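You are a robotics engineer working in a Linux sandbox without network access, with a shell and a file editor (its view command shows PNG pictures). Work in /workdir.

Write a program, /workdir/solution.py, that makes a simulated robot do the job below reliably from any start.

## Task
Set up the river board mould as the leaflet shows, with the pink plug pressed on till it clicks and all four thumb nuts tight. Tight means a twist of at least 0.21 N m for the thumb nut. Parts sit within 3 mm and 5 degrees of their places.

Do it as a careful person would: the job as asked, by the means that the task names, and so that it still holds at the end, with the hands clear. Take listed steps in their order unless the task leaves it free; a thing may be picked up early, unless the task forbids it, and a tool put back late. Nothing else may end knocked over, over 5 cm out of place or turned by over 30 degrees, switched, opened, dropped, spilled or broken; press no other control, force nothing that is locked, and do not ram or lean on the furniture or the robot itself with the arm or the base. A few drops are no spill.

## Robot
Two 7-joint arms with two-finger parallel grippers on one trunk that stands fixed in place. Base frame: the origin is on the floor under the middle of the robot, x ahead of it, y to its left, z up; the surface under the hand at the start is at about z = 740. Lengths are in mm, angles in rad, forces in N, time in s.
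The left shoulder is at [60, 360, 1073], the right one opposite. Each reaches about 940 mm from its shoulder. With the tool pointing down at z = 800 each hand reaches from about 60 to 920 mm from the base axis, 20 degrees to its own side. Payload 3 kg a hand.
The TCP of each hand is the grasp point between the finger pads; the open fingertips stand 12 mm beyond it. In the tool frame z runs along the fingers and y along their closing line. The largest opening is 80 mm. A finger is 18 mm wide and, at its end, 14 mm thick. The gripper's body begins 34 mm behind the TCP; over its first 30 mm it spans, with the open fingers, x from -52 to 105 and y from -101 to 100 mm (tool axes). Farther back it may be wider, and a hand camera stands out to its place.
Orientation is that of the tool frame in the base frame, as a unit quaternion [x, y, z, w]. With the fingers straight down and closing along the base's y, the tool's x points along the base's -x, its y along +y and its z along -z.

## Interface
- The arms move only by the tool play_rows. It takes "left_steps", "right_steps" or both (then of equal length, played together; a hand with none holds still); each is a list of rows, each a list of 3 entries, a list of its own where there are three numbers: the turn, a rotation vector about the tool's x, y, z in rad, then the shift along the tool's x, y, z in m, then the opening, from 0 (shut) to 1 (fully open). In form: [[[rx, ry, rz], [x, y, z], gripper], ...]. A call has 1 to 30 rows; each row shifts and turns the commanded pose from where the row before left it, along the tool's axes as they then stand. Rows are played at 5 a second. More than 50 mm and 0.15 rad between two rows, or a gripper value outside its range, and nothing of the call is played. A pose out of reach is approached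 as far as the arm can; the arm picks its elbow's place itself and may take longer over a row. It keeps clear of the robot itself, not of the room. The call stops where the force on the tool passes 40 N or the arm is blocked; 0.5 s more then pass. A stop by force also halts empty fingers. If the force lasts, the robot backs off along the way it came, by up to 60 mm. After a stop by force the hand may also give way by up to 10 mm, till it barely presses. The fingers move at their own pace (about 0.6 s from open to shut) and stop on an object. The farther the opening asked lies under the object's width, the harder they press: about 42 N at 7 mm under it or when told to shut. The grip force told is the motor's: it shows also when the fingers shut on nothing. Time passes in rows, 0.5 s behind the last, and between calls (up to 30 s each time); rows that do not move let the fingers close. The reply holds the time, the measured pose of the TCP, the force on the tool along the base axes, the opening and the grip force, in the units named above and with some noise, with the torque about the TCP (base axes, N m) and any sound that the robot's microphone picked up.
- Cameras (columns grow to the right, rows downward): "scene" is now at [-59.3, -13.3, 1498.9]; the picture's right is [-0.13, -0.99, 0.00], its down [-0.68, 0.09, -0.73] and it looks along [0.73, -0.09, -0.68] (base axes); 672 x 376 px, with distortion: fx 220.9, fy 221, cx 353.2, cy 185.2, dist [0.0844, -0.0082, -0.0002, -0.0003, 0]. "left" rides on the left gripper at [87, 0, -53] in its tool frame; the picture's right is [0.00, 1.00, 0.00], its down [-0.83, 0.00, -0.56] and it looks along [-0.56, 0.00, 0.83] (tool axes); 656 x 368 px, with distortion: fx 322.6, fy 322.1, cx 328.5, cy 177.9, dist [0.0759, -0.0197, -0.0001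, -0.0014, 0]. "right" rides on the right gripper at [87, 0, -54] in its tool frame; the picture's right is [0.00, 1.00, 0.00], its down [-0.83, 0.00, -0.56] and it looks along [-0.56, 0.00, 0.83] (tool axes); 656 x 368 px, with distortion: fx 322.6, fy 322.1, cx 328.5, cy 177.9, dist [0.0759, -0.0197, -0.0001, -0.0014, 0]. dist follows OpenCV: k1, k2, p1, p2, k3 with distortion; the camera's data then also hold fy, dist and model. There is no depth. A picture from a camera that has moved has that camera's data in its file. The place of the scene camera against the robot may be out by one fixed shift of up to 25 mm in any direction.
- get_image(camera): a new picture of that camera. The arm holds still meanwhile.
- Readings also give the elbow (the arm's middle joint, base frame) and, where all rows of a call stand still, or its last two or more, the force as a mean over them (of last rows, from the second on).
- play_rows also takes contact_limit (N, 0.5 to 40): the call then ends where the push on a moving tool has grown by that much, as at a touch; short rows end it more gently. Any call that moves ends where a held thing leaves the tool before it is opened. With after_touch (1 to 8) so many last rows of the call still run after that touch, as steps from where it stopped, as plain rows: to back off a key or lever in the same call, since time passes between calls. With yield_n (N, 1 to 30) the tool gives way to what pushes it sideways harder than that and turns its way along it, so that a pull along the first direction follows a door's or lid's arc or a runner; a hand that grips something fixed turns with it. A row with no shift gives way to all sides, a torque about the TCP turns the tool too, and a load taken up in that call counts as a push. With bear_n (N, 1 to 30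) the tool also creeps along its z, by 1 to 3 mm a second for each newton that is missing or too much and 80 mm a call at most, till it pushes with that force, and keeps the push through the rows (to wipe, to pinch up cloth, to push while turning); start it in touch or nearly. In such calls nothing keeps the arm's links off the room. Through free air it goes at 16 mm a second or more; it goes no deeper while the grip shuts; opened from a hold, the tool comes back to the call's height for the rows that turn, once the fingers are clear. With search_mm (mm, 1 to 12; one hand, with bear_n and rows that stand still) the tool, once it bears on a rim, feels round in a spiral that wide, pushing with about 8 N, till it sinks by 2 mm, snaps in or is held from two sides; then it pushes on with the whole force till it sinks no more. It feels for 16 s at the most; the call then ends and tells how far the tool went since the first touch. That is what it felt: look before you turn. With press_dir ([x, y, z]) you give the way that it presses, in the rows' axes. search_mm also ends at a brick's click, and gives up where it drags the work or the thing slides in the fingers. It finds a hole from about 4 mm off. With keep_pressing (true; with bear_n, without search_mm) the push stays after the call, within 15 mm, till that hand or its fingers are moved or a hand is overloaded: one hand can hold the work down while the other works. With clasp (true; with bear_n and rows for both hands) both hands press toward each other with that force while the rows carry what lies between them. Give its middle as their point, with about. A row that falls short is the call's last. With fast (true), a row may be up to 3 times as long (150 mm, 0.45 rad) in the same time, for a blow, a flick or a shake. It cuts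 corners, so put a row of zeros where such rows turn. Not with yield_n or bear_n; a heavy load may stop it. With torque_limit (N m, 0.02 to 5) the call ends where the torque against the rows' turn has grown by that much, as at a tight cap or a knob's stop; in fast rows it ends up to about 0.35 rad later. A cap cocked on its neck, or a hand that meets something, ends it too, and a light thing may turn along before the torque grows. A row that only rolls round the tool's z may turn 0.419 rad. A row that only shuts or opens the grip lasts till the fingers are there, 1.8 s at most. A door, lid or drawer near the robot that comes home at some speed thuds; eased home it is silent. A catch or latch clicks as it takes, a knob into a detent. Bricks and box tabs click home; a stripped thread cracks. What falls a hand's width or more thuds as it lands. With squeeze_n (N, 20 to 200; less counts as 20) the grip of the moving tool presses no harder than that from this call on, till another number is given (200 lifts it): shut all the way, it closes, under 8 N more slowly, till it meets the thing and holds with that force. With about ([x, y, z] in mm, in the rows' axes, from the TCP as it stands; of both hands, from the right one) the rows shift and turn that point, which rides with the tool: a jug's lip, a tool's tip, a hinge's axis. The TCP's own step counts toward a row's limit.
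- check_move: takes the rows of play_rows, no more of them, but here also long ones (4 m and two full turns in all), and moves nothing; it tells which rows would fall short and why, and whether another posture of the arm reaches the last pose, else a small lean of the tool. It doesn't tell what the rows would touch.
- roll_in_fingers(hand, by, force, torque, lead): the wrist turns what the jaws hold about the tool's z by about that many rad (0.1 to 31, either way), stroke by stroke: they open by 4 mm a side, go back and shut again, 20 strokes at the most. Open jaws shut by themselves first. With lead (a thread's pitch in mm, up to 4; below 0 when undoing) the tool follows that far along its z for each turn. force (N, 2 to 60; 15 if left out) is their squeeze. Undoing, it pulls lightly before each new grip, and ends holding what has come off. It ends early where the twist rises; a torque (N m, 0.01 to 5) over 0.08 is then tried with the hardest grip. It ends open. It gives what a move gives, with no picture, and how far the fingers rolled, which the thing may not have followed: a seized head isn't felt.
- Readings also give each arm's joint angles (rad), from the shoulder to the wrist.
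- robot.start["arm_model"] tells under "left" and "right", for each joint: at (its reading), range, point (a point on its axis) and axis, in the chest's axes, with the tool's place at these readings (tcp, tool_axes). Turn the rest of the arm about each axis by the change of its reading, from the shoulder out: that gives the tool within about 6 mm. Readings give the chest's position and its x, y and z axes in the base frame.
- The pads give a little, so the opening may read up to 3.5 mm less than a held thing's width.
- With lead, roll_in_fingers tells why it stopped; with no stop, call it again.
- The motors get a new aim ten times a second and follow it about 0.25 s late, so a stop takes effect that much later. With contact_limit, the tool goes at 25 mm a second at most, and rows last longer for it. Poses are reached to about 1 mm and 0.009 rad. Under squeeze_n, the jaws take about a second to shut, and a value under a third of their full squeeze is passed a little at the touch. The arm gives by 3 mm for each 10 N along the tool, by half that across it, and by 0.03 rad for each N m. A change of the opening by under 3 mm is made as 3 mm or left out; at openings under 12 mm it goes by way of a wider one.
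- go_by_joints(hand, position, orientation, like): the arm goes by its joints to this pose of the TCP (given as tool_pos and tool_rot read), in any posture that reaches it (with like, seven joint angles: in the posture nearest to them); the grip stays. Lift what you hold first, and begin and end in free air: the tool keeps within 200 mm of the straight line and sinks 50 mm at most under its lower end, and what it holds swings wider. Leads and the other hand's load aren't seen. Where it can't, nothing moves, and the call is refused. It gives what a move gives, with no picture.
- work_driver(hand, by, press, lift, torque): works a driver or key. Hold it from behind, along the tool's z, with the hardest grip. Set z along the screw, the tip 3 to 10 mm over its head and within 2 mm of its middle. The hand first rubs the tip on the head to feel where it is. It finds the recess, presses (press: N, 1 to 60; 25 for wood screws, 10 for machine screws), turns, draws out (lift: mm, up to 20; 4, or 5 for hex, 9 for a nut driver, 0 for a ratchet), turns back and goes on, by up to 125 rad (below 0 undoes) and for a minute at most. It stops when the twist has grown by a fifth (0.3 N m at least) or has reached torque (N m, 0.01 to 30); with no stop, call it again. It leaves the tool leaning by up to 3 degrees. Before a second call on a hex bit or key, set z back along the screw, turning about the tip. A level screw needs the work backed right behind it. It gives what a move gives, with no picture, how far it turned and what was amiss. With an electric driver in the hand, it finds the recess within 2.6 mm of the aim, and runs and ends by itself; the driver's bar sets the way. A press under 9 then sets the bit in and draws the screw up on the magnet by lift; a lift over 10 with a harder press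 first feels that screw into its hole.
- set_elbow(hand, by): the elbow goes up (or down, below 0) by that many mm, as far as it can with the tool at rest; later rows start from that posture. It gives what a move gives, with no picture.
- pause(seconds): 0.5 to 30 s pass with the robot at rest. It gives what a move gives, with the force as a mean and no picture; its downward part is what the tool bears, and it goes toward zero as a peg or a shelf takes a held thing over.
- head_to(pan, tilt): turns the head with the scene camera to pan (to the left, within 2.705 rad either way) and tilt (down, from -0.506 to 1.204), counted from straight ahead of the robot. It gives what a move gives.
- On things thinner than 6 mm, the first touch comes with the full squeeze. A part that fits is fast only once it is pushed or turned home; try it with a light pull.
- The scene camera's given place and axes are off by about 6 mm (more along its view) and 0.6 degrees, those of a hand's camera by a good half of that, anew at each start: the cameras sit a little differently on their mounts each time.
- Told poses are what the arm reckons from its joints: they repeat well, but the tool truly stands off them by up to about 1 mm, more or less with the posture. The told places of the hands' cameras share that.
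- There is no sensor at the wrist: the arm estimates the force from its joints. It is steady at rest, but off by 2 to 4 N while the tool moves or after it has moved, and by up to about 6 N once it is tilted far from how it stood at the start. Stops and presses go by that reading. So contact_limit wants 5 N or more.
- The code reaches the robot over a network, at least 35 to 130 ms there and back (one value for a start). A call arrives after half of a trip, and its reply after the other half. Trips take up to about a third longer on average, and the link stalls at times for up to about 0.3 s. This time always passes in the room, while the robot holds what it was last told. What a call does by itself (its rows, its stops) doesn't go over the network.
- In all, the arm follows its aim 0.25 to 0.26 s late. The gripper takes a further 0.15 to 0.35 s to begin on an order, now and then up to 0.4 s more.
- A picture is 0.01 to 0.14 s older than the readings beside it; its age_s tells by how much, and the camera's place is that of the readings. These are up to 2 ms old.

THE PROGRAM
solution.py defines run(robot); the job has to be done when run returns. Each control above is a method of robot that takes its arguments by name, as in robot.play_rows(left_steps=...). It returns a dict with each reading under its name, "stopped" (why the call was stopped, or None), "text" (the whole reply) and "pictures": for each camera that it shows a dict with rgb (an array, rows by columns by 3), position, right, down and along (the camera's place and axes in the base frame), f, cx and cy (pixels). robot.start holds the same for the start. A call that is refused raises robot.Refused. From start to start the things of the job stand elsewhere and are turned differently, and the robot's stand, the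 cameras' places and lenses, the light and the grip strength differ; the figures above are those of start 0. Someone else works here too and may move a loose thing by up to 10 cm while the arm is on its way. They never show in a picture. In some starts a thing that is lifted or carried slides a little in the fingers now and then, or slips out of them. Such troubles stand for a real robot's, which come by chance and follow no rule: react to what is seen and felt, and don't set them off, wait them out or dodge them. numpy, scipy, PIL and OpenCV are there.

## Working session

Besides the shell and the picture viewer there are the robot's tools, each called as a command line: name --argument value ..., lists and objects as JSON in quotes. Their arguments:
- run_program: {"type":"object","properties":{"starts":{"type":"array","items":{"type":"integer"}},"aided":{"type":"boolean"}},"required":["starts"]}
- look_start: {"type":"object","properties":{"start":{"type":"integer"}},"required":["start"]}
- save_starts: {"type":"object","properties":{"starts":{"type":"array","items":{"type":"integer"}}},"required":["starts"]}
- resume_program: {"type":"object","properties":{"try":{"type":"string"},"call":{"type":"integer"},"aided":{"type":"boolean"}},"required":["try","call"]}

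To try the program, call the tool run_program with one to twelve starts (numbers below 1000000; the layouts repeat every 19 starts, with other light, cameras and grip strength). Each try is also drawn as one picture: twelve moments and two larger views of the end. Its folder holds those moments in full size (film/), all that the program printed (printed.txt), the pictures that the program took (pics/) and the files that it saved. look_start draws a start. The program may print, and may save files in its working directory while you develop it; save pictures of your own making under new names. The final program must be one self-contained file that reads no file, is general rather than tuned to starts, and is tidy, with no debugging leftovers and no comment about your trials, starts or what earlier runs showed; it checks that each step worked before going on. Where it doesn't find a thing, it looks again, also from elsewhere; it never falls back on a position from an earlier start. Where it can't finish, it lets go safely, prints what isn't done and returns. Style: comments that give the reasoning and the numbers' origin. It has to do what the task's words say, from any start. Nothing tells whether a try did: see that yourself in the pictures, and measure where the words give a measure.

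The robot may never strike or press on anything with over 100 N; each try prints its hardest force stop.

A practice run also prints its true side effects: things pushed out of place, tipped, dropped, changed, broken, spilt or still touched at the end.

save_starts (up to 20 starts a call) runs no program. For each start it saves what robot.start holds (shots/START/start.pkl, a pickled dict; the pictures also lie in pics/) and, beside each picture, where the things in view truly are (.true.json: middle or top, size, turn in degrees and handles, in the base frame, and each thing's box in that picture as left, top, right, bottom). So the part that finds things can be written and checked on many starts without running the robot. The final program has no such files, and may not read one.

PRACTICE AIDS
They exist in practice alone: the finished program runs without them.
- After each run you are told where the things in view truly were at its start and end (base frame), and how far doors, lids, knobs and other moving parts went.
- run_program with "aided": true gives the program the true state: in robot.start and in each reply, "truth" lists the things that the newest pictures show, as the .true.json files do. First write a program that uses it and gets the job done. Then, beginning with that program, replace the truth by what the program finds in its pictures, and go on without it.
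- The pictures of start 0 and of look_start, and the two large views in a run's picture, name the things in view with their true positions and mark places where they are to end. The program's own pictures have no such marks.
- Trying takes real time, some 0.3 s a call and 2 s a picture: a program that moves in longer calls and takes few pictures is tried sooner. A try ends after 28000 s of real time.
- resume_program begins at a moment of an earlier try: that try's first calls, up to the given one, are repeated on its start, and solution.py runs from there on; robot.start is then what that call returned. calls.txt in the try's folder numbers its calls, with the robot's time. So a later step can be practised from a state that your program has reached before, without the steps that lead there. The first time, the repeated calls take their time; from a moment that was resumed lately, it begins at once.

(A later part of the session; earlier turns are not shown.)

```bash
cd /workdir; cat src/70_job*
```

```text
# ---------------------------------------------------------------- the job

PITCH = 1.0                 # of the studs' M6 thread
ON_THE_MAT = (-50, 131)     # along the mould's x, the middle of a part is safely on the mat here
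TIGHT = 0.3                 # N m: the 0.21 asked, and a margin for the arm's rough sense of twist


class Job(Bench):
    def __init__(self, robot):
        super().__init__(robot)
        self.undone = []
        self.doubtful = True                # whether things have to be looked for

    def raised(self, tool):
        return shift(0, 0, max(self.mat + CARRY - tool[2, 3], 0)) @ tool

    def rise(self, arm, slowly):
        """Goes straight up to the carrying height, the first so many mm gently."""
        clear = shift(0, 0, slowly) @ arm.aim
        top = self.raised(clear)
        stopped = arm.play(arm.line(arm.aim, clear, 8) + arm.line(clear, top, 20) + [top] * SETTLE_ROWS)
        if stopped:
            raise Trouble(f"the {arm.name} hand could not rise: {stopped}")

    # -- taking

    def approach(self, move):
        """Looks at a loose thing from high up and from close by; returns the tool's pose on it."""
        arm, thing = move.arm, move.thing
        self.make_way(arm)
        arm.opening = move.hold.taking
        for near in (False, True):
            tool = thing.pose @ move.grasp
            arm.move(shift(0, 0, 28) @ tool if near else self.raised(tool))
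            fit = Fit([thing], [arm.look()], self.around(), lying(thing.kind, 1.5 if near else 4, 1))
            if not plain(fit, thing.kind):
                raise Trouble(f"the {thing.kind.name} is not where it was")
            thing.pose = move.origin = fit.pose
        return thing.pose @ move.grasp

    def take(self, move):
        """Grips a loose thing and lifts it."""
        arm, name, tool = move.arm, move.thing.kind.name, self.approach(move)
        if arm.glide(tool, step=4, contact_limit=10):
            if arm.tool[2, 3] > tool[2, 3] + 1.5:
                raise Trouble(f"the fingers met something beside the {name}")
            arm.aim = shift(0, 0, 0.5) @ arm.tool
        arm.grip(0)
        if not -4.5 < arm.gap - move.hold.width < 2:
            raise Trouble(f"the fingers missed the {name}")
        # The pads centre and square it; only its place between them is as it was seen.
        miss = to_twist(inverse(arm.tool) @ tool)
        move.held = from_twist(miss * [1, 0, 1, 0, 1, 0]) @ inverse(move.grasp)
        arm.load = move
        self.rise(arm, 40)
        self.see_in_hand(move, arm.look())

    def see_in_hand(self, move, view):
        """Corrects where the thing sits in the fingers.

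        It may have slid or swivelled between the pads. One picture tells depth poorly, so that is
        believed only where it explains clearly more of the edges than a thing that sits still.
        """
        arm, kind = move.arm, move.thing.kind
        model = Thing(SQUEEZED_PLUG if kind is PLUG else kind, arm.tool @ move.held)
        units = np.array([1, 1, 1, DEG, DEG, DEG if kind.period else 1e-6])
        still, slid = (Fit([model], [view], [], units * spread, arm.tool)
                       for spread in ([0.2, 0.3, 0.2, 0.3, 0.15, 0.4], [3, 0.6, 2, 0.5, 3, 2]))
        fit = slid if slid.support > still.support + (0.12 if kind.period else 0.3) else still
        move.thing.pose, move.held = fit.pose, inverse(arm.tool) @ fit.pose

    # -- placing

    def find_mould(self, views, near):
        """Moves the mould to where some views show it, judged near one pose on it."""
        near = shift(*near[:3, 3])
        fit = Fit(self.mould, views, self.around(), [1.5, 1.5, 0.5, 0.03 * DEG, 0.03 * DEG, 0.4 * DEG], near)
        if fit.support < (0.55 if len(views) == 1 else 0.35):
            raise Trouble("the mould is not where it was")
        self.move_mould(near @ level(*fit.twist[:2], 0, fit.twist[5]) @ inverse(near))
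        return fit

    def sight(self, move, tool):
        """A pose near the tool's from which the held thing hides least of the base."""
        def doubt(offset):
            trial = copy.copy(move.arm.view)
            trial.tool = self.raised(tool @ shift(*offset, 0))
            hiding = self.around(move.thing) + [Thing(move.thing.kind, trial.tool @ move.held)]
            if move.arm.strain(trial.tool) >= 1:
                return np.inf
            rate = Profiles(trial, self.mould[0], hiding, 1).twist_rate(tool @ move.held)
            weights = np.array([1, 1, 0, 0, 0, norm(move.thing.kind.size[:2]) ** 2 / 4])
            prior = np.diag(np.array([2, 2, 0.5, 1e-3, 1e-3, 0.01]) ** -2)
            return weights @ np.diag(inverse(rate.T @ rate + prior))

        offsets = itertools.product((0, 35), (-50, 0, 50))
        return self.raised(tool @ shift(*min(offsets, key=doubt), 0))

    def in_grooves(self, goal, fit):
        """An end wall's goal, moved to where the long walls' grooves are; these walls have play."""
        ends = [min(carry(where, [[x, 7, 0] for x in (GROOVE, -GROOVE)]),
                    key=lambda end: norm(end - goal[:3, 3]))
                for thing, where in zip(self.mould, fit.poses) if thing.kind is LONG_WALL]
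        x, y, _ = ends[1] - ends[0]
        return (shift(*np.mean(ends, axis=0)[:2] - goal[:2, 3], 0) @ goal
                @ turn(0, 0, wrap(np.arctan2(y, x) - yaw_of(goal), np.pi)))

    def aim_at(self, move, rise):
        """Brings the held thing just over its seat; returns the tool pose that puts it there.

        The last look shows both in one picture, so that the arm's own errors drop out.
        """
        arm, seat, views = move.arm, move.seat, []
        for near in (False, True):
            tool = self.frame @ seat @ inverse(move.held)
            if near:
                arm.move(self.raised(tool), shift(0, 0, rise + 9) @ tool)
            else:
                arm.move(self.raised(arm.aim), self.sight(move, tool))
            views.append(arm.look())
            self.see_in_hand(move, views[-1])
            fit = self.find_mould(views, self.frame @ seat)
        goal = self.frame @ seat
        return (self.in_grooves(goal, fit) if move.thing.kind is END_WALL else goal) @ inverse(move.held)

    def lower(self, arm, tool, rise, ledges, enough, beyond):
        """Lowers the hand to a pose and a little beyond, and tells whether it came low enough.

        It wiggles over each ledge, and wherever else the part catches. A part that stops just
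        short is pressed: it may touch with one end, and then rights itself in the fingers.
        """
        def height():
            return arm.tool[2, 3] - tool[2, 3]

        arm.move(shift(0, 0, rise + 3.5) @ tool, exact=True)
        while True:
            stop = max([ledge + 1 for ledge in ledges if ledge < height()], default=-beyond)
            arm.glide(shift(0, 0, stop) @ tool, step=1.5, settle=1, contact_limit=8)
            before = height()
            if before > enough:
                arm.wiggle(4)
            if height() <= enough or height() > before - 2.3:
                break
        if enough < height() < 6:
            arm.glide(shift(0, 0, -5) @ tool, step=1, contact_limit=14)
        return height() <= enough

    def leave(self, move):
        move.arm.load = None
        move.arm.grip(max(move.hold.leaving, move.arm.gap))
        self.rise(move.arm, 16)

    def set_down(self, move, goal):
        """Sets the held thing down on the bench."""
        tool = goal @ inverse(move.held)
        move.arm.move(self.raised(move.arm.aim), self.raised(tool), shift(0, 0, 12) @ tool)
        move.arm.glide(shift(0, 0, -1.5) @ tool, step=2, contact_limit=8)
        move.thing.pose = goal
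        self.leave(move)

    def press_plug(self, arm, tool):
        """The arm gives by 3 mm for each 10 N, so 30 N want 9 mm beyond the seat, and some to spare."""
        for limit in (28, 36):
            if not arm.snapped:
                arm.glide(shift(0, 0, -4.5 - 0.3 * limit) @ tool, step=1, contact_limit=limit)
        if not arm.snapped:
            raise Trouble("the plug did not click")

    def tighten(self, move):
        """Runs a nut that rests on its thread down and tightens it; tells whether it is tight.

        The hand first lets go and centres on the stud, or it would swing the mould about. A twist
        that rises before the nut can be down is a bad start: it is turned back and started again.
        """
        arm = move.arm
        arm.load = None
        tool = self.frame @ move.seat @ move.grasp
        left = arm.tool[2, 3] - (self.frame @ move.seat @ inverse(move.held))[2, 3]
        arm.grip(move.hold.leaving)
        arm.move(shift(0, 0, left) @ tool, exact=True)
        for _ in range(8):
            reply = arm.roll(31, lead=PITCH, torque=TIGHT)
            if "hold nothing" in (reply["stopped"] or ""):
                raise Trouble("the thumb nut is not on its stud")
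            left -= PITCH * reply["fingers rolled"] / (2 * np.pi)
            tight = "rose to the torque" in (reply["stopped"] or "")
            if tight and left < 2.5:
                return True
            if tight:
                left += PITCH * abs(arm.roll(-7, lead=-PITCH)["fingers rolled"]) / (2 * np.pi)
            if left < -5:
                break
        return False

    def overlook(self, arm, yaw=0.0):
        view = arm.look_at(carry(self.frame, [0, 0, SLAB_TOP]), 250, yaw, 10 * DEG)
        self.find_mould([view], self.frame)
        return view

    def lies_at(self, thing, place, view):
        """Measures where a thing has come to lie, and tells whether that is near enough to its place.

        What sits on studs or in grooves only has to be there. The others may be off by so much
        along and, at their ends, across: a slab has to leave room for the walls, and a block keep
        half of its 3 mm for the bar, which shifts it a little.
        """
        kind = thing.kind
        limits = {WALNUT: (1.7, 1.5), MAPLE: (1.7, 1.5), BLOCK: (1.5, 1.5)}.get(kind)
        spread = lying(kind, 2.5, 1.5, 0.3) if limits else lying(kind, 0.6, 0.4, 0.3)
        fit = Fit([Thing(kind, self.frame @ place)], [view], self.around(thing), spread)
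        thing.pose = fit.pose
        x, y, _, _, _, yaw = abs(fit.twist)
        return plain(fit, kind) and (not limits or all(np.less((x, y + yaw * kind.size[0] / 2), limits)))

    def fit_part(self, move, step, place):
        arm, thing, kind = move.arm, move.thing, step.kind
        move.seat = inverse(self.frame) @ move.goal
        rise, *ledges = np.array([step.entry, *step.ledges]) - move.seat[2, 3]
        self.take(move)
        arm.snapped = False
        for _ in range(3):
            tool = self.aim_at(move, rise)
            # A nut stops on its thread and the plug at its catch. A part should just touch its
            # seat: let go in the air it hops aside, and pressed it is dragged as the arm gives.
            enough = {NUT: rise - 3.5, PLUG: 4}.get(kind, 2.5)
            if self.lower(arm, tool, rise, ledges, enough, 0 if move.hold.drop else 1.6):
                break
        else:
            raise Trouble(f"the {kind.name} would not go in")
        if kind.period:
            arm.centre(self.frame @ move.seat @ inverse(move.held))
        if kind is PLUG:
            self.press_plug(arm, tool)
        if kind is NUT and not self.tighten(move):
            self.undone.append("a thumb nut is not tight")
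        self.leave(move)
        thing.pose = self.frame @ place
        # The round parts were felt to go onto their pin or stud, and cannot lie elsewhere.
        if kind.period and not self.lies_at(thing, place, self.overlook(arm)):
            raise Trouble(f"the {kind.name} lies off its place")
        self.loose.remove(thing)
        self.mould.append(thing)

    # -- choosing

    def plan(self, thing, goal, ways=None):
        """The easiest move of a thing to a goal that no loose thing lies on, or None."""
        if any(other.distance(thing.shape, goal) < -0.5 for other in self.loose if other is not thing):
            return None
        return best_move(self.arms, thing, goal, ways or holds(thing.kind), self.around(thing), self.mat)

    def plan_fitting(self, thing, goal):
        """A nut is turned about the tool's axis, so the hand that puts it on has to be upright."""
        return self.plan(thing, goal, [hold for hold in holds(thing.kind)
                                       if thing.kind is not NUT or not hold.tilt])

    def can_lift(self, thing, ways=None):
        return best_move(self.arms, thing, thing.pose, ways or holds(thing.kind),
                         self.around(thing), self.mat)

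    def choose(self, kind, places):
        """The easiest move of the best pairing of parts with places; None where it needs two moves."""
        parts = [thing for thing in self.loose if thing.kind is kind]
        if not parts:
            raise Trouble(f"no {kind.name} is to be seen")
        moves = [[self.plan_fitting(thing, self.frame @ place) for place in places] for thing in parts]
        costs = np.array([[move.cost if move else 10 for move in row] for row in moves])
        i, j = min(zip(*linear_sum_assignment(costs)), key=lambda pair: costs[pair])
        return parts[i], j, moves[i][j]

    def vacant(self, thing, spot, room):
        return all(other.distance(thing.shape, spot) > room for other in self.around(thing))

    def set_aside(self, thing, goal):
        """Moves a thing to a free spot beside the mould, from which a hand can take it to a goal."""
        options = []
        for x, y, yaw in itertools.product(range(*ON_THE_MAT, 30), range(-260, 261, 40), (0, np.pi)):
            spot = self.frame @ level(x, y, 0, yaw)
            if (yaw < thing.kind.period or not yaw) and self.vacant(thing, spot, 10):
                with supposed(thing, spot):
                    onward = self.plan_fitting(thing, goal)
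                there = onward and self.plan(thing, spot)
                if there:
                    options.append((there.cost + onward.cost, there))
        if not options:
            raise Trouble(f"there is no place to set the {thing.kind.name} down")
        move = min(options, key=lambda option: option[0])[1]
        self.take(move)
        self.set_down(move, move.goal)
        thing.pose = shift(0, 0, -move.hold.drop) @ thing.pose

    def best_drag(self, thing, near):
        """The easiest drag of one of the near things that leaves room to lift a thing, or None.

        Walls and the plug would topple. A drag is rough, so it goes 6 mm farther than it has to.
        """
        few = [hold for hold in holds(thing.kind) if hold.x % 20 == 0 or thing.kind is WASHER]
        low = [other for other in near
               if other.kind.size[2] < 25 and abs(other.pose[2, 3] - self.mat) < 3]
        options = []
        for other, way in itertools.product(low, circle(0, 0, 1, 8)):
            for length in range(12, 100, 8):
                short, spot = (shift(*way * far, 0) @ other.pose for far in (length - 6, length))
                if not self.vacant(other, spot, 4):
                    break
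                with supposed(other, short):
                    lift = self.can_lift(thing, few)
                if lift and ON_THE_MAT[0] < (inverse(self.frame) @ spot)[0, 3] < ON_THE_MAT[1]:
                    with supposed(other, spot):
                        lift = self.can_lift(thing, few)
                    drag = lift and self.plan(other, spot, touches(other.kind))
                    if drag:
                        options.append((lift.cost + drag.cost + length / 40, drag))
                        break
        return min(options, key=lambda option: option[0], default=(0, None))[1]

    def drag(self, move):
        """Bears on a thing with the shut fingers, which cling to it better than the mat does."""
        arm, tool = move.arm, self.approach(move)
        arm.glide(shift(0, 0, -HOVER - 3) @ tool, step=2, contact_limit=6)
        arm.play([arm.aim] * 4, bear_n=6)
        goal = shift(*(move.goal - move.thing.pose)[:2, 3], 0) @ arm.aim
        arm.glide(goal, step=3, settle=0, bear_n=6)
        self.rise(arm, 16)

    def make_room(self, thing):
        """Frees a thing that is hemmed in, by a drag or else by lifting a neighbour away."""
        gaps = {other: other.distance(thing.shape, thing.pose) for other in self.loose}
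        near = sorted((other for other in gaps if gaps[other] < FAR), key=gaps.get)
        move = self.best_drag(thing, near)
        if move:
            self.drag(move)
            self.survey_again()
            return
        neighbour = next(filter(self.can_lift, near), None)
        if neighbour is None:
            raise Trouble(f"no hand can take hold of the {thing.kind.name}")
        self.set_aside(neighbour, neighbour.pose)

    # -- the whole

    def let_go(self):
        """Puts back what a hand holds, and brings the hands up."""
        for arm in self.arms:
            move, arm.load, arm.aim = arm.load, None, arm.tool
            if move and arm.opening == 0 and arm.gap > move.hold.width - 4.5:
                self.rise(arm, 16)
                self.set_down(move, move.origin)
            elif arm.tool[2, 3] < self.mat + CARRY - 5:
                if arm.opening == 0:
                    arm.grip(arm.gap + LEAVING)
                self.rise(arm, 16)

    def persist(self, action):
        """Does one step of the job; after a trouble it lets go, looks again and tries anew."""
        for tries_left in reversed(range(7)):
            try:
                if self.doubtful:
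                    self.let_go()
                    if self.fences is None:
                        self.survey()
                    else:
                        self.survey_again()
                    self.doubtful = False
                return action()
            except Trouble as trouble:
                if not tries_left:
                    raise
                print(f"Trying again: {trouble}.")
                self.doubtful = True

    def fit_next(self, step, places):
        for _ in range(4):
            thing, number, move = self.choose(step.kind, places)
            if move:
                self.fit_part(move, step, places[number])
                del places[number]
                return
            if self.can_lift(thing):
                self.set_aside(thing, self.frame @ places[number])
            else:
                self.make_room(thing)
        raise Trouble(f"no hand can bring the {step.kind.name} to its place")

    def inspect(self):
        """A last look at the whole, from two sides."""
        arm = self.arms[int(self.frame[1, 3] > 0)]
        self.make_way(arm)
        views = [self.overlook(arm, yaw * DEG) for yaw in (-60, 60)]
        for thing in self.mould[1:]:
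            fit = Fit([thing], views, self.around(), lying(thing.kind, 0.8, 0.4, 0.3))
            if thing.kind not in (BLOCK, WASHER) and not plain(fit, thing.kind):    # those are hidden
                self.undone.append(f"the {thing.kind.name} is no longer in its place")

    def work(self):
        for step in STEPS:
            places = list(step.places)
            while places:
                self.persist(lambda: self.fit_next(step, places))
        self.persist(self.inspect)


def run(robot):
    job = Job(robot)
    try:
        job.work()
    except (Trouble, robot.Refused) as trouble:
        job.undone.append(str(trouble))
        job.let_go()
    job.make_way()
    print("Not done: " + "; ".join(job.undone) if job.undone else "The mould is set up.")
```

```bash
cd /workdir; cat runs/025_start10/printed.txt | tail -30; echo; tail -60 runs/025_start10/log.txt | cut -c1-220
```

```text
Not done: the fingers missed the washer

574 play {right: 13} t 1219.9 [ 741.6 -287.8  981.5] F [ 1.7 -0.6  0.2] J [-0.7  0.5  0.8]  gap 80.0 0.0  
575 image right
576 play {right: 28} t 1226.3 [ 440.3 -447.8 1033.8] F [-0.8  2.   0.3] J [-0.7 -0.5  0.5]  gap 80.0 0.0  
577 play {right: 3} t 1227.5 [ 439.9 -449.9 1033. ] F [-0.9  1.1 -1.3] J [-0.7 -0.5  0.5]  gap 80.0 0.1  
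578 go_b {hand: right, position: [440.0, -449.8, 1033.0], like: [0.21, 0.03, 0.08, 1.95, -0.0, 1.16, 0.29], orientation: [0.0, 1.0, 0.0, 0.0]} t 1228.8 [ 440.  -450.1 1033. ] F [ 0.1  1.5 -0.8] J [-0.5 -0.4  0.2]  gap 80
579 play {left: 13} t 1232.0 [718.6 121.8 979. ] F [-1.4  3.8 -0.5] J [0.  0.7 0.4]  gap 80.0 0.1  
580 play {left: 3} t 1233.3 [717.  120.1 980.9] F [-0.9  3.1 -0.6] J [0.  0.7 0.4]  gap 80.0 0.1  
581 image left
582 play {left: 15} t 1237.0 [778.8 177.6 981.3] F [-2.   4.8 -0.2] J [-0.1  0.8  0.6]  gap 80.0 0.1  
583 image left
584 play {left: 13} t 1240.4 [746.9 -24.9 985.7] F [-2.2 -0.1  2.6] J [-0.   0.8  0.8]  gap 80.0 0.1  
585 image left
# stock 16s [ 692.09 -154.39  751.64    0.      0.     -1.81] {} [-1.69 -0.39 -0.88 -0.15  0.23  0.07] [-0.02 -0.65  2.92  0.16 -0.1  -0.13]
#    thum[-15,431,1,0] thum[-15,-431,0,0] thum[-38,372,1,0] thum[-38,-372,0,0] wash[150,-423,6,0] stic[55,-429,0,2] stic[120,-429,0,2] stic[56,428,0,2] stic[121,428,0,2] stic[149,-426,0,8] fenc[210,0,0,0] fenc[0,545,0,90
# ==== washer [ 150. -423.] -> [ 67. -55.] right [-1.85  0.   12.22] [ 13.19  -0.   -10.  ] 944.37
586 play {left: 28} t 1250.9 [ 441.   451.7 1033.7] F [ 0.6  2.1 -0.8] J [-0.7 -0.5  0.4]  gap 80.0 0.1  
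587 go_b {hand: left, position: [440.0, 450.2, 1033.0], like: [0.12, -0.36, 0.14, 2.43, 0.06, 1.06, 0.22], orientation: [0.0, 1.0, 0.0, 0.0]} t 1252.7 [ 439.8  450.1 1032.7] F [-2.1  4.6  1.2] J [-0.1 -0.4 -0.1]  gap 80.
588 play {right: 13} t 1256.1 [ 828. -581.  888.] F [-0.8  0.8  0.7] J [-0.4  0.9  0.1]  gap 27.7 0.1  
589 image right
  fit 189 approach washer 1 sup 0.53 n 38 [ 0.38 -0.14 -0.01 -0.   -0.   -0.  ] +- [0.46 0.35 0.59 0.05 0.05 0.  ] 0.0s
590 play {right: 5} t 1257.9 [ 828.4 -581.5  798.6] F [1.1 0.6 0.1] J [-0.3  1.1  0.1]  gap 27.7 0.1  
591 image right
  fit 190 approach washer 1 sup 0.64 n 55 [1.96 1.23 0.27 0.   0.   0.  ] +- [0.68 0.17 0.52 0.05 0.05 0.  ] 0.0s
592 play {right: 9, contact_limit: 10} t 1260.7 [ 829.8 -580.8  771.2] F [ 0.6  1.3 -0.5] J [-0.3  1.2  0.1]  gap 27.7 0.0  stops so far: 1, the hardest at 40 N
593 play {right: 3} t 1262.3 [ 829.8 -580.8  771.2] F [ 0.6  1.3 -0.5] J [-0.3  1.2  0.1]  gap 0.0 27.9  
# TROUBLE take the fingers missed the washer
594 play {right: 3} t 1264.0 [ 829.8 -580.8  771.2] F [ 0.6  1.3 -0.5] J [-0.3  1.2  0.1]  gap 6.0 0.0  
595 play {right: 9} t 1266.4 [ 829.9 -580.4  886.9] F [-0.5  0.1 -0.2] J [-0.4  0.9  0.1]  gap 6.0 0.1  
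596 play {right: 10} t 1269.0 [ 587.3 -424.9  977.9] F [ 0.   0.5 -0.5] J [-0.4  0.2  0.2]  gap 80.0 0.1  
597 image right
598 play {right: 15} t 1272.9 [ 624.3 -509.3  977.6] F [-0.6  0.8 -1.1] J [-0.5  0.2  0.3]  gap 80.0 0.0  
599 image right
600 play {right: 13} t 1276.3 [ 630.1 -301.5  983.6] F [ 0.1 -0.2 -1.2] J [-0.4  0.1  0.4]  gap 80.0 0.1  
601 image right
602 play {right: 24} t 1281.8 [ 440.2 -450.6 1035.1] F [-1.   0.8 -0.6] J [-0.6 -0.5  0.4]  gap 80.0 0.0  
603 play {right: 3} t 1283.1 [ 440.3 -449.6 1032.4] F [-0.1 -0.2 -0.8] J [-0.6 -0.5  0.4]  gap 80.0 0.2  
604 go_b {hand: right, position: [440.0, -449.8, 1033.0], like: [0.21, 0.03, 0.08, 1.95, -0.0, 1.16, 0.29], orientation: [0.0, 1.0, 0.0, 0.0]} t 1284.2 [ 440.2 -449.7 1032.9] F [-1.5  1.8 -0.7] J [-0.5 -0.4  0.2]  gap 80
605 play {left: 12} t 1287.2 [604.9 119.  981.4] F [-1.5  2.1  1.2] J [0.2 0.3 0.2]  gap 80.0 0.1  
606 image left
607 play {left: 15} t 1290.9 [644.3 203.3 981.7] F [-1.   2.   1.5] J [0.  0.3 0.3]  gap 80.0 0.1  
608 image left
609 play {left: 13} t 1294.3 [638.   -7.  986.2] F [-3.6  3.6  2.3] J [0.2 0.4 0.4]  gap 80.0 0.0  
610 image left
# stock 16s [ 692.23 -154.56  751.64    0.      0.     -1.77] {} [-1.69 -0.39 -0.88 -0.15  0.23  0.07] [-0.02 -0.65  2.92  0.16 -0.1  -0.13]
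#    thum[-14,431,1,0] thum[-16,-431,0,0] thum[-37,372,1,0] thum[-39,-372,0,0] wash[149,-421,5,0] stic[55,-429,0,2] stic[120,-429,0,2] stic[56,429,0,2] stic[121,428,0,2] stic[149,-426,0,8] fenc[210,0,0,0] fenc[0,545,0,90
# ==== washer [ 149. -421.] -> [ 67. -55.] right [-1.85  0.   12.22] [ 13.23  -0.   -10.  ] 969.79
611 play {left: 24} t 1304.4 [ 440.4  450.8 1033.6] F [-0.5  2.   0.9] J [-0.3 -0.4  0. ]  gap 80.0 0.1  
612 play {right: 13} t 1307.6 [ 825.8 -581.3  886.9] F [-1.4  0.9 -0.3] J [-0.4  0.9  0.2]  gap 28.3 0.1  
613 image right
  fit 191 approach washer 1 sup 0.51 n 38 [ 1.67 -0.    0.04  0.   -0.    0.  ] +- [0.46 0.35 0.59 0.05 0.05 0.  ] 0.0s
614 play {right: 5} t 1309.4 [ 828.1 -581.4  798.5] F [ 0.6  1.1 -2.4] J [-0.4  1.1  0.2]  gap 28.3 0.1  
615 image right
  fit 192 approach washer 1 sup 0.70 n 53 [ 2.34 -1.23  0.42 -0.    0.   -0.  ] +- [0.69 0.14 0.53 0.05 0.05 0.  ] 0.0s
616 play {right: 9, contact_limit: 10} t 1312.0 [ 829.4 -582.8  771.2] F [-0.6 -0.9 -0.6] J [-0.4  1.2  0.1]  gap 28.3 0.0  stops so far: 1, the hardest at 40 N
617 play {right: 3} t 1313.6 [ 829.4 -582.9  771.2] F [-0.6 -0.9 -0.6] J [-0.4  1.2  0.1]  gap 0.0 25.6  
# TROUBLE take the fingers missed the washer
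618 play {right: 3} t 1315.1 [ 829.4 -582.8  771.2] F [-0.6 -0.9 -0.6] J [-0.4  1.2  0.1]  gap 6.0 0.1  
619 play {right: 9} t 1317.5 [ 829.4 -583.1  886. ] F [-1.1 -0.3 -0.7] J [-0.4  0.9  0.2]  gap 6.0 0.1  
620 play {right: 13} t 1320.8 [ 438.9 -451.2 1031.7] F [ 1.3  0.1 -0.3] J [-0.5 -0.4  0.2]  gap 6.0 0.1  
# END 978.09
```

```bash
cd /workdir; cat dev/log.py dev/x3.py dev/drop.py dev/x5.py dev/x7.py; cat dev/dg.sh; cat dev/last.py
```

```text
# ---- development logging
import pickle, re, time, sys
LOG=open('log.txt','w'); REC={'views':[],'fits':[]}; STATE={'n':0}
np.set_printoptions(precision=2,suppress=True,linewidth=220)
D6=lambda T:to_twist(T)/[1,1,1,DEG,DEG,DEG]
def note(*a):
    print('#',*[D6(x) if isinstance(x,np.ndarray) and x.shape==(4,4) else (round(x,2) if isinstance(x,float) else x) for x in a],file=LOG,flush=True)
class Logged:
    def __init__(s,r): s.r=r; s.start=r.start; s.Refused=r.Refused
    def __getattr__(s,name):
        f=getattr(s.r,name)
        def call(**k):
            STATE['n']+=1
            try: r=f(**k)
            except Exception as e:
                print(STATE['n'],name,'REFUSED',e,file=LOG,flush=True); raise
            STATE['last']=r
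            if name=='roll_in_fingers' and not STATE.get('keys'): STATE['keys']=1; print('KEYS',list(r),file=LOG)
            if name=='get_image':
                print(STATE['n'],'image',k['camera'],file=LOG,flush=True); return r
            h='left' if 'left_steps' in k or k.get('hand')=='left' else 'right' if 'right_steps' in k or k.get('hand')=='right' else STATE.get('h','right')
            STATE['h']=h
            o={a:(len(b) if a.endswith('steps') else np.round(b,2).tolist() if isinstance(b,(list,float)) else b) for a,b in k.items()}
            extra=[l for l in r['text'].split('\n') if not re.match(r'(t|left_.*?|right_.*?|chest .*?|head .*?|truth):|.* joints allow|stopped in row',l) and l.strip()]
            print(STATE['n'],name[:4],str(o).replace("'",'').replace('_steps',''),'t',r.get('t'),np.array(r[h+'_tool_pos']),'F',np.array(r[h+'_force']),'J',np.round(r[h+'_joint angles'][:3],1),'REACH' if 'out of reach' in r['text'] else '','gap',r[h+'_finger_gap'],r[h+'_grip_force'],(r['stopped'] or '').replace('the force on the tool changed by as much as was asked; the commanded pose now lies on the row\'s line, as far along as the tool got','TOUCH'),' | '.join(extra)[:600] if (r['stopped'] or name!='play_rows' or len(k)>1 or 'sound' in r['text'] or 'hear' in r['text']) else '',file=LOG,flush=True)
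            return r
        return call
_vi=View.__init__
def _view(s,arm,p):
    _vi(s,arm,p); s.id=STATE['n']
    if not arm: return
    REC['views'].append(dict(id=s.id,arm=arm.name,tool=s.tool,gap=arm.gap,meta={k:v for k,v in p.items() if k!='rgb'},truth=STATE['last'].get('truth')))
View.__init__=_view
_fi=Fit.__init__
def _fit(s,group,views,others,spread,frame=None):
    t=time.time(); _fi(s,group,views,others,spread,frame)
    STATE.setdefault('sups',[]).append(s.support)
    if STATE.get('quiet'): return
    pk=lambda L:[(x.kind.name,x.pose) for x in L]
    REC['fits'].append(dict(group=pk(group),others=pk([o for o in others if o not in group]),views=[(v.id,v.arm.mount,v.nudge) for v in views],spread=spread,frame=frame,motion=s.motion,by=sys._getframe(1).f_code.co_name))
    k=np.array([1,1,1,DEG,DEG,DEG])
    print('  fit',len(REC['fits'])-1,sys._getframe(1).f_code.co_name,group[0].kind.name,len(group),'sup %.2f n %d'%(s.support,s.count),s.twist/k,'+-',s.doubt/k,'%.1fs'%(time.time()-t),file=LOG,flush=True)
Fit.__init__=_fit
def dump(): pickle.dump(REC,open('rec.pkl','wb'))
def wrapm(cls,name,before=None,after=None,quiet=False):
    f=getattr(cls,name)
    def g(s,*a,**k):
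        if before: before(s,*a,**k)
        q=STATE.get('quiet'); STATE['quiet']=q or quiet; t=time.time()
        try: r=f(s,*a,**k)
        except Trouble as e:
            if not getattr(e,'told',0): note('TROUBLE',name,e); e.told=1
            raise
        finally: STATE['quiet']=q
        STATE['dt']=time.time()-t
        if after: after(s,r,*a,**k)
        return r
    setattr(cls,name,g)
def off(arm,tool): return pose(tool[:3,:3]) @ inverse(tool) @ arm.tool @ inverse(pose(tool[:3,:3]))
def stock(s,r):
    note('stock %.0fs'%STATE['dt'],s.frame,{k.name:s.missing(k) for k in NEEDED if s.missing(k)},*[inverse(MOUNT)@a.mount for a in s.arms])
    note('  ',*[t.kind.name[:4]+str(np.rint(D6(inverse(s.frame)@t.pose)[[0,1,2,5]]).astype(int).tolist()).replace(' ','') for t in s.loose+s.fixed])
wrapm(Bench,'survey',after=stock,quiet=True); wrapm(Bench,'survey_again',after=stock,quiet=True)
wrapm(Job,'fit_part',before=lambda s,m,st,p:note('====',m.thing.kind.name,(inverse(s.frame)@m.thing.pose)[:2,3].round(),'->',p[:2,3],m.arm.name,m.hold.tool[:3,3],m.arm.heading(m.goal@m.grasp)/DEG,time.time()-T0))
wrapm(Job,'set_aside',before=lambda s,t,g,*c:note('==== STAGE',t.kind.name,c),after=lambda s,r,t,g,*c:note('staged',inverse(s.frame)@t.pose,STATE['dt']))
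wrapm(Job,'lower',after=lambda s,r,a,tool,rise,*b:note('lowered',r,'rise',rise,off(a,tool)))
def _w0(s,d): STATE['w']=s.tool
wrapm(Arm,'wiggle',before=_w0,after=lambda s,r,d:note('wiggle at',STATE['w'][2,3]-752,'moved',s.tool[:3,3]-STATE['w'][:3,3],'F',s.force))
wrapm(Job,'press_plug',after=lambda s,r,a,tool:note('pressed',off(a,tool)))
wrapm(Job,'see_in_hand',after=lambda s,r,m,v,*a:note('held',m.held@m.grasp,'sup %.2f %.2f'%tuple(STATE['sups'][-2:])))
wrapm(Job,'lies_at',after=lambda s,r,t,p,v:note('checked',r,t.kind.name,inverse(s.frame@p)@t.pose,'sup %.2f'%STATE['sups'][-1]))
wrapm(Job,'tighten',after=lambda s,r,m:note('tight',r,s.frame))
wrapm(Job,'drag',before=lambda s,m:note('==== DRAG',m.thing.kind.name,inverse(s.frame)@m.origin,inverse(s.frame)@m.goal,m.arm.name,m.arm.heading(m.goal@m.grasp)/DEG))
wrapm(Bench,'balance_colours',after=lambda s,r,v:note('gains',*[a.gain for a in s.arms]))
for n in('choose','let_go','take','make_room','set_down','inspect'): wrapm(Job,n)
_run=run; T0=time.time()
def run(robot):
    try: _run(Logged(robot))
    except Exception:
        import traceback; traceback.print_exc(file=LOG); raise
    finally: note('END',time.time()-T0); dump()
import os; RNG=np.random.default_rng(int.from_bytes(os.urandom(4),"big"))
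def drop_along(arm,poses,k):
    rows=[];aim=arm.aim
    poses=poses[:k+3]
    for i,f in enumerate(poses):
        t=to_twist(inverse(aim)@f); aim=f
        rows.append([t[3:].tolist(),(t[:3]/1000).tolist(),0.0 if i<k else float((arm.gap+8)/80)])
    arm.read(arm.robot.play_rows(**{arm.name+'_steps':rows})); arm.aim=arm.tool; arm.opening=arm.gap+8; arm.load=None
    note('DROPPED at',arm.tool[:3,3])
# emulated slips late in the carry
DROP={'todo':None}
_aim=Job.aim_at
def aim(s,m,rise):
    if DROP['todo'] is None:
        ks=[WALNUT,MAPLE,BLOCK,BAR,WASHER,NUT,END_WALL,LONG_WALL]; p=[0,0,.9,.9,.9,.9,0,0]
        DROP['todo']=[k for k,q in zip(ks,p) if RNG.random()<q]; note('PLAN',[k.name for k in DROP['todo']])
    k=m.thing.kind
    if k in DROP['todo'] and (NEEDED[k]==1 or RNG.random()<.6):
        DROP['todo'].remove(k); a=m.arm
        goal=s.sight(m,s.frame@m.seat@inverse(m.held)); P=a.line(a.aim,goal,LOADED_MM)
        n=int(len(P)*RNG.uniform(.5,1)); P+=P[-1:]*3
        note('DROP',k.name,n,len(P)-3); drop_along(a,P,max(n-2,0))
        raise Trouble('DROPPED '+k.name)
    return _aim(s,m,rise)
Job.aim_at=aim
def persist(self, action):
    for tries_left in reversed(range(5)):
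        try:
            if self.doubtful:
                self.let_go(); (self.survey if self.fences is None else self.survey_again)(); self.doubtful=False
            return action()
        except Trouble as trouble:
            self.doubtful=True; STATE['lost']=STATE.get('lost',0)+('to be seen' in str(trouble) or 'no hand' in str(trouble))
            if not tries_left or STATE['lost']>1: raise
Job.persist=persist
_sv=Job.survey
def survey(s):
    _sv(s)
    for k,sg in((WALNUT,1),(MAPLE,-1)):
        if RNG.random()<.7:
            t=next(t for t in s.loose if t.kind is k); goal=s.frame@level(RNG.uniform(-20,80),sg*RNG.choice([228,232,270]),0)
            m=s.plan(t,goal,touches(k))
            if m: s.drag(m)
    t=[t for t in s.loose if t.kind is WASHER][int(RNG.integers(4))]; sg=np.sign((inverse(s.frame)@t.pose)[1,3])
    m=s.plan(t,s.frame@level(158,sg*425,0)) or s.plan(t,s.frame@level(20,sg*410,0))
    if m: s.take(m); s.set_down(m,m.goal)
    s.survey_again()
Job.survey=survey
#!/bin/bash
# short digest of runs: dev/dg.sh 017
for d in /workdir/runs/$1*; do f=$d/log.txt; echo "$(basename $d): go_by $(grep -c '^[0-9]* go_b' $f) reach $(grep -c REACH $f) maxJ3 $(grep -o 'J \[[^]]*\]' $f | tr -d 'J[]' | awk '{a=$3<0?-$3:$3; if(a>m)m=a} END{print m}') tight $(grep -c 'tight True' $f) $(grep -c 'heard.*thud' $f) thuds"
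grep -n "^# \(TROUBLE\|lowered F\|checked F\|tight F\)\|REFUSED\|Error\|left the tool" $f | sed 's/  */ /g; s/F \[.*stopped in/../; s/; the commanded pose is now the measured one//' | cut -c1-140; done
import sys,glob,numpy as np
from PIL import Image
ims=[]
for a in sys.argv[2:]:
    r,ks=a.split(':'); n,s=r.split('_'); fs=[f for f in sorted(glob.glob(f'/workdir/runs/{int(n):03d}_start{s}/pics/*t.png'))]
    ims+=[np.array(Image.open(fs[int(k)]).convert('RGB')) for k in ks.split(',')]
c=int(sys.argv[1]); h,w=ims[0].shape[:2]; W=np.zeros((h*((len(ims)+c-1)//c),w*c,3),np.uint8)
for k,i in enumerate(ims): W[k//c*h:k//c*h+h,k%c*w:k%c*w+w]=i
Image.fromarray(W).save('/workdir/dev/v.png')
```

```bash
cd /workdir; dev/dg.sh 025; grep -n "40 N\|hardest" runs/025_start10/log.txt | head -3 | cut -c1-400; grep -n "hardest" runs/025_start13/log.txt | head -2 | cut -c1-400; python3 dev/last.py 2 25_10:-1,-2
```

```text
025_start10: go_by 13 reach 0 maxJ3 0.8 tight 0 1 thuds
213:141 play {right: 10} t 303.2 [ 732. -342.1 817.2] .. row 4 (right hand): the held thing left the tool stops so far: 1, the hardest at 40
214:# TROUBLE take the part slipped out of the right hand
329:213 play {left: 10} t 458.4 [817.8 156.6 824.5] .. row 5 (left hand): the held thing left the tool stops so far: 1, the hardest at 40 N
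330:# TROUBLE take the part slipped out of the left hand
363:238 play {left: 15} t 510.7 [746.6 48.3 887.3] .. row 7 (left hand): the held thing left the tool heard: thud | stops so far: 1, the har
364:# TROUBLE fit_part the part slipped out of the left hand
576:# TROUBLE fit_part DROPPED clamp bar
706:# TROUBLE fit_part DROPPED washer
837:# TROUBLE take the fingers missed the washer
867:# TROUBLE take the fingers missed the washer
891:# TROUBLE take the washer is not where it was
921:# TROUBLE take the fingers missed the washer
951:# TROUBLE take the fingers missed the washer
025_start11: go_by 16 reach 0 maxJ3 0.8 tight 4 1 thuds
494:# TROUBLE fit_part DROPPED clamp bar
699:# TROUBLE fit_part DROPPED washer
894:# TROUBLE fit_part DROPPED thumb nut
025_start13: go_by 4 reach 0 maxJ3 0.8 tight 0 0 thuds
212:150 play {right: 16} t 395.9 [ 701.7 -199.7 885.7] .. row 13 (right hand): the held thing left the tool stops so far: 1, the hardest at 
213:# TROUBLE fit_part the part slipped out of the right hand
266:# TROUBLE make_room no hand can take hold of the maple slab
282:# TROUBLE make_room no hand can take hold of the maple slab
025_start9: go_by 11 reach 0 maxJ3 0.8 tight 4 4 thuds
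278:185 play {left: 10} t 436.3 [765.7 61.9 828.5] .. row 6 (left hand): the held thing left the tool 
279:# TROUBLE take the part slipped out of the left hand
402:261 play {left: 15} t 588.9 [748.8 64.7 886.7] .. row 8 (left hand): the held thing left the tool heard: thud
403:# TROUBLE fit_part the part slipped out of the left hand
567:# TROUBLE fit_part DROPPED clamp bar
713:# TROUBLE fit_part DROPPED washer
888:# TROUBLE fit_part DROPPED thumb nut
51:42 play {right: 8, bear_n: 6} t 121.6 [ 714.8 -390.1  784.1] F [-0.5  1.4  1.6] J [-0.3  0.8  0.2]  gap 0.0 27.6 stopped in row 8 (right hand): the force on the tool passed its limit at 40 N (the readings are from after the stop); the commanded pose is now the measured one stops so far: 1, the hardest at 40 N
59:48 play {right: 9, contact_limit: 10} t 130.7 [ 796.  -585.8  769. ] F [-0.3  0.5  0.3] J [-0.4  1.   0.1]  gap 27.9 0.1  stops so far: 1, the hardest at 40 N
67:53 play {right: 9, contact_limit: 8} t 140.5 [ 834.7 -583.9  766.3] F [ 0.3  0.2 -0.9] J [-0.4  1.1  0.1]  gap 15.9 36.2  stops so far: 1, the hardest at 40 N
52:43 play {right: 9, bear_n: 6} t 120.2 [ 734.7 -445.1  784.3] F [-1.   0.2  3.4] J [ 0.1  0.8 -0.2]  gap 0.0 0.0 stopped in row 9 (right hand): the force on the tool passed its limit at 40 N (the readings are from after the stop); the commanded pose is now the measured one stops so far: 1, the hardest at 40 N
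60:49 play {right: 9, contact_limit: 10} t 128.8 [ 815.4 -607.2  768.4] F [-0.5 -1.8 -0.5] J [-0.4  1.1  0.1]  gap 28.1 0.0  stops so far: 1, the hardest at 40 N
```

View /workdir/dev/v.png

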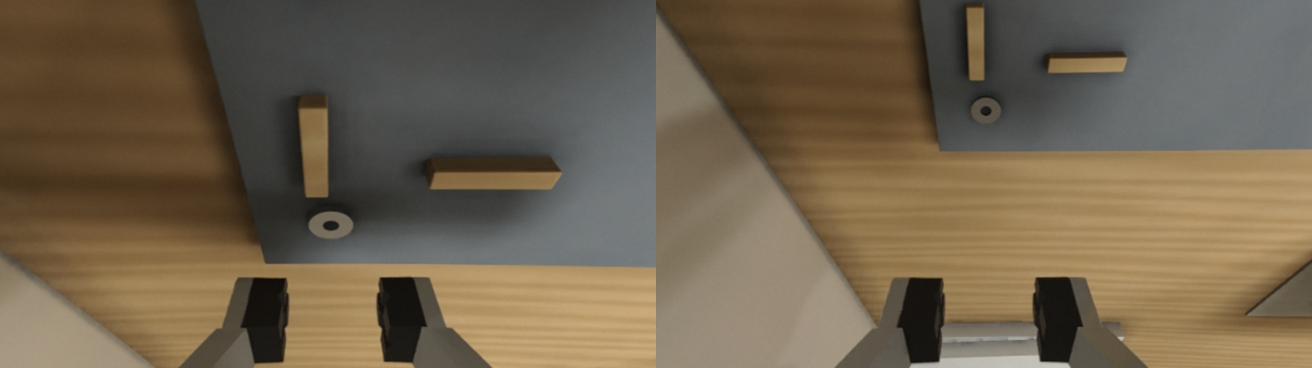

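```bash
cd /workdir; sed -n 38,56p runs/025_start10/log.txt | cut -c1-330; echo; sed -n 40,56p runs/025_start13/log.txt | cut -c1-330; echo; sed -n 205,290p runs/025_start13/log.txt | grep "^#" | cut -c1-420; cat dev/off.py
```

```text
32 play {left: 14, bear_n: 6} t 101.8 [684.   78.1 783.8] F [1.2 4.4 9. ] J [0.3 0.8 0.1]  gap 0.0 28.6  
33 play {left: 9} t 104.2 [682.9  78.4 883.7] F [-2.   1.2 -1.7] J [0.3 0.6 0.1]  gap 0.0 28.1  
# ==== DRAG maple slab [  20.06 -249.51    0.06   -0.02   -0.02   -0.01] [  32.19 -232.     -0.     -0.     -0.      0.  ] right [-1.85  0.   -0.  ]
34 play {left: 14} t 107.7 [ 439.5  450.1 1030.2] F [-1.1 -0.5  1.5] J [-0.1 -0.4 -0.1]  gap 0.0 28.1  
35 play {left: 3} t 109.0 [ 440.8  451.  1033.4] F [-3.   0.4  0.7] J [-0.1 -0.4 -0.1]  gap 0.0 28.3  
36 play {right: 10} t 111.7 [ 704.5 -403.1  887.5] F [-1.1  0.7  0.6] J [-0.3  0.5  0.3]  gap 0.0 28.4  
37 image right
  fit 2 approach maple slab 1 sup 1.00 n 112 [-0.45  0.35  0.52  0.   -0.    0.07] +- [0.49 0.05 0.31 0.05 0.05 0.06] 0.1s
38 play {right: 4} t 113.3 [ 703.7 -403.7  815.4] F [ 0.2  2.3 -0.9] J [-0.3  0.7  0.2]  gap 0.0 28.0  
39 image right
  fit 3 approach maple slab 1 sup 0.97 n 62 [ 0.09 -0.44  0.16  0.   -0.   -0.1 ] +- [0.54 0.08 0.27 0.05 0.05 0.1 ] 0.1s
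40 play {right: 19, contact_limit: 6} t 117.9 [ 704.2 -403.7  784.2] F [0.5 0.4 2.7] J [-0.3  0.7  0.2]  gap 0.0 28.1  
41 play {right: 4, bear_n: 6} t 119.4 [ 704.2 -403.7  784.1] F [-1.2  0.6  4.9] J [-0.3  0.7  0.2]  gap 0.0 27.8  
42 play {right: 8, bear_n: 6} t 121.6 [ 714.8 -390.1  784.1] F [-0.5  1.4  1.6] J [-0.3  0.8  0.2]  gap 0.0 27.6 stopped in row 8 (right hand): the force on the tool passed its limit at 40 N (the readings are from after the stop); the commanded pose is now the measured one stops so far: 1, the hardest at 40 N
43 play {right: 9} t 124.0 [ 714.6 -390.3  886.4] F [-0.6  0.7 -1.3] J [-0.3  0.6  0.3]  gap 0.0 0.1  
44 play {right: 8} t 126.3 [ 796.6 -586.4  886.4] F [ 0.1  0.3 -0.9] J [-0.4  0.8  0.1]  gap 27.9 0.0  
45 image right
  fit 4 approach washer 1 sup 0.98 n 43 [-0.57  0.31  0.05 -0.   -0.    0.  ] +- [0.38 0.14 0.56 0.05 0.05 0.  ] 0.0s
46 play {right: 5} t 128.1 [ 796.1 -586.3  796.3] F [ 0.1  0.5 -1.1] J [-0.4  1.   0.1]  gap 27.9 0.1  

34 play {left: 9} t 102.5 [748.8  54.9 883.1] F [ 0.2 -1.6 -1.8] J [0.4 0.9 0.1]  gap 0.0 26.2  
# ==== DRAG maple slab [  20.05 -249.67    0.22   -0.01    0.01   -0.04] [  32.93 -270.      0.     -0.     -0.      0.  ] right [-1.46 -0.   -0.  ]
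35 play {left: 16} t 106.4 [ 439.6  449.9 1029.7] F [ 0.4 -1.9 -1.5] J [-0.  -0.4 -0.2]  gap 0.0 26.4  
36 play {left: 3} t 107.6 [ 440.2  450.9 1033.6] F [-0.3 -1.9 -1.8] J [-0.  -0.4 -0.2]  gap 0.0 25.8  
37 play {right: 10} t 110.2 [ 722.6 -425.8  887.1] F [-0.7  0.1 -2.1] J [ 0.1  0.6 -0.3]  gap 0.0 18.1  
38 image right
  fit 2 approach maple slab 1 sup 1.00 n 105 [-1.52  0.46  0.28  0.    0.    0.03] +- [0.52 0.05 0.32 0.05 0.05 0.06] 0.1s
39 play {right: 4} t 111.7 [ 721.4 -425.6  814.2] F [-0.2 -1.5 -2.8] J [ 0.1  0.7 -0.2]  gap 0.0 17.9  
40 image right
  fit 3 approach maple slab 1 sup 0.98 n 60 [ 0.83 -0.16  0.09  0.    0.   -0.05] +- [0.55 0.08 0.27 0.05 0.05 0.1 ] 0.1s
41 play {right: 19, contact_limit: 6} t 116.2 [ 721.2 -425.6  784.1] F [-0.5  0.5 -1.7] J [ 0.1  0.8 -0.2]  gap 0.0 18.5 stopped in row 19 (right hand): TOUCH 
42 play {right: 4, bear_n: 6} t 117.6 [ 721.2 -425.6  784.1] F [-4.4  0.8  6.2] J [ 0.1  0.8 -0.2]  gap 0.0 18.6  
43 play {right: 9, bear_n: 6} t 120.2 [ 734.7 -445.1  784.3] F [-1.   0.2  3.4] J [ 0.1  0.8 -0.2]  gap 0.0 0.0 stopped in row 9 (right hand): the force on the tool passed its limit at 40 N (the readings are from after the stop); the commanded pose is now the measured one stops so far: 1, the hardest at 40 N
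44 play {right: 9} t 122.6 [ 735.3 -444.3  886.1] F [-0.1 -0.3 -1.7] J [ 0.1  0.6 -0.2]  gap 0.0 0.0  
45 play {right: 7} t 124.6 [ 815.9 -607.9  886.2] F [-1.7 -0.4 -3.3] J [-0.4  0.8  0. ]  gap 28.1 0.1  
46 image right
  fit 4 approach washer 1 sup 1.00 n 51 [-0.61  0.86  0.06  0.   -0.    0.  ] +- [0.4  0.14 0.54 0.05 0.05 0.  ] 0.0s

# held [ 5.82  0.17  2.66  0.03  0.7  -0.98] sup 0.41 0.96
# TROUBLE fit_part the part slipped out of the right hand
# stock 113s [ 709.97 -175.89  751.63   -0.      0.     -1.39] {} [-1.21  2.38 -3.01 -0.51 -0.09 -0.1 ] [ 0.61 -3.19 -2.25 -0.08 -0.41  0.39]
#    long[45,186,0,180] long[44,-186,0,0] clam[90,370,8,0] clam[89,-371,8,0] end [115,315,0,0] end [114,-315,0,0] pres[-35,315,0,0] pres[-36,-315,0,0] thum[-15,431,0,0] thum[-38,372,1,0] thum[-39,-372,0,0] thum[-16,-431,0,0] wash[54,-429,8,0] wash[149,-421,8,-15] wash[55,428,8,0] wash[120,428,8,0] mapl[29,-57,20,-70] stic[54,-429,0,1] stic[119,-429,0,1] stic[55,429,0,1] stic[120,428,0,1] stic[146,-426,0,8] fenc[210,0
# ==== STAGE long wall ()
# held [-0.37  0.09  1.06 -0.   -0.07  0.03] sup 1.00 1.00
# staged [  40. -220.    0.    0.    0.    0.] 40.29
# TROUBLE make_room no hand can take hold of the maple slab
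# stock 16s [ 709.87 -175.92  751.63    0.      0.     -1.42] {} [-1.21  2.38 -3.01 -0.51 -0.09 -0.1 ] [ 0.61 -3.19 -2.25 -0.08 -0.41  0.39]
#    long[45,186,0,180] long[40,-219,0,0] clam[90,370,8,0] clam[90,-370,8,0] end [115,315,0,0] end [115,-315,0,0] pres[-35,315,0,0] pres[-36,-315,0,0] thum[-15,431,0,0] thum[-38,372,1,0] thum[-39,-372,0,0] thum[-16,-431,0,0] wash[55,-428,8,0] wash[150,-421,8,-15] wash[55,428,8,0] wash[120,428,8,0] mapl[30,-57,21,-70] stic[54,-429,0,1] stic[119,-429,0,1] stic[55,429,0,1] stic[120,429,0,1] stic[147,-426,0,8] fenc[210,0
# TROUBLE make_room no hand can take hold of the maple slab
# END 658.12
# offline harness
import glob,json,pickle,time,sys
from PIL import Image
for f in sorted(glob.glob("/workdir/src/*.py")): exec(compile(open(f).read(),f,'exec'))
np.set_printoptions(precision=2,suppress=True,linewidth=200)
KIT=[(BASE,0,0,0,0),(PLUG,130,-70,0,0),(MAPLE,20,-249.3,0,0),(WALNUT,20,248.7,0,0)]
for s in(-1,1):
    KIT+=[(LONG_WALL,45,186*s,0,np.pi*(s>0)),(END_WALL,115,315*s,0,0),(BLOCK,-35,315*s,0,0),(BAR,90,370*s,8,0),(WASHER,55,428*s,8,0),(WASHER,120,428*s,8,0),(NUT,-38,372*s,0,0),(NUT,-15,431*s,0,0)]
def mkarms(s):
    class R: start=pickle.load(open(f'/workdir/shots/{s%19}/start.pkl','rb'))
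    return {h:Arm(R,h) for h in('left','right')}
def truebase(s):
    t=[t for t in json.load(open(f'/workdir/shots/{s%19}/pics/000_scene.true.json'))['things']+json.load(open(f'/workdir/shots/{s%19}/pics/000_right.true.json'))['things'] if t['name']=='mould base'][0]
    return level(*t['centre'][:2],752,(t['yaw']+90)*DEG)
def loadrun(d,s):
    arms=mkarms(s); views=[]
    for f in sorted(glob.glob(d+'/pics/*.json')):
        h=f[:-5].split('_')[-1]
        if h=='scene' or '/000_' in f: continue
        p=json.load(open(f)); p['rgb']=np.array(Image.open(f[:-4]+'png').convert('RGB'))
        a=arms[h]; a.tool=pose(Rotation.from_matrix(np.array([p['right'],p['down'],p['along']]).T).as_matrix(),p['position'])@inverse(MOUNT)
        views.append(View(a,p))
    return arms,views
def draw(v,things,sc=1.5,only=None):
    im=cv2.resize(np.clip(v.image,0,255).astype(np.uint8),None,fx=sc,fy=sc,interpolation=cv2.INTER_CUBIC)
    for t in (only or things):
        p=Profiles(v,t,things,3)
        if not p.count: continue
        p.nearest(1)
        for q,f in zip((v.project(p.points)+.5)*sc-.5,p.found): cv2.circle(im,tuple(np.rint(q*8).astype(int)),6,(0,255,0) if f else (255,0,0),-1,cv2.LINE_AA,3)
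    return im
def save(ims,cols,name='/workdir/dev/v.png'):
    h=max(i.shape[0] for i in ims);w=max(i.shape[1] for i in ims)
    W=np.zeros((h*((len(ims)+cols-1)//cols),w*cols,3),np.uint8)
    for k,i in enumerate(ims): W[k//cols*h:k//cols*h+i.shape[0],k%cols*w:k%cols*w+i.shape[1]]=i
    Image.fromarray(W).save(name)
D6=lambda T:to_twist(T)/[1,1,1,DEG,DEG,DEG]
```

```bash
cd /workdir; ls runs/025_start13/pics | sed -n '18,30p'; ls runs/025_start13/pics | tail -24;  ls runs/025_start13/ runs/025_start13/film
```

```text
017_right.png
022_left.json
022_left.png
024_left.json
024_left.png
027_left.json
027_left.png
029_left.json
029_left.png
032_left.json
032_left.png
036_left.json
036_left.png
205_left.json
205_left.png
207_left.json
207_left.png
209_left.json
209_left.png
214_right.json
214_right.png
216_right.json
216_right.png
220_right.json
220_right.png
227_right.json
227_right.png
229_right.json
229_right.png
231_right.json
231_right.png
234_left.json
234_left.png
236_left.json
236_left.png
238_left.json
238_left.png
runs/025_start13/:
calls.txt
film
film.png
log.txt
pics
printed.txt
rec.pkl
solution.py

runs/025_start13/film:
00_0s.png
01_26s.png
02_48s.png
03_97s.png
04_116s.png
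05_139s.png
06_204s.png
07_264s.png
08_339s.png
09_407s.png
10_509s.png
11_577s.png
```

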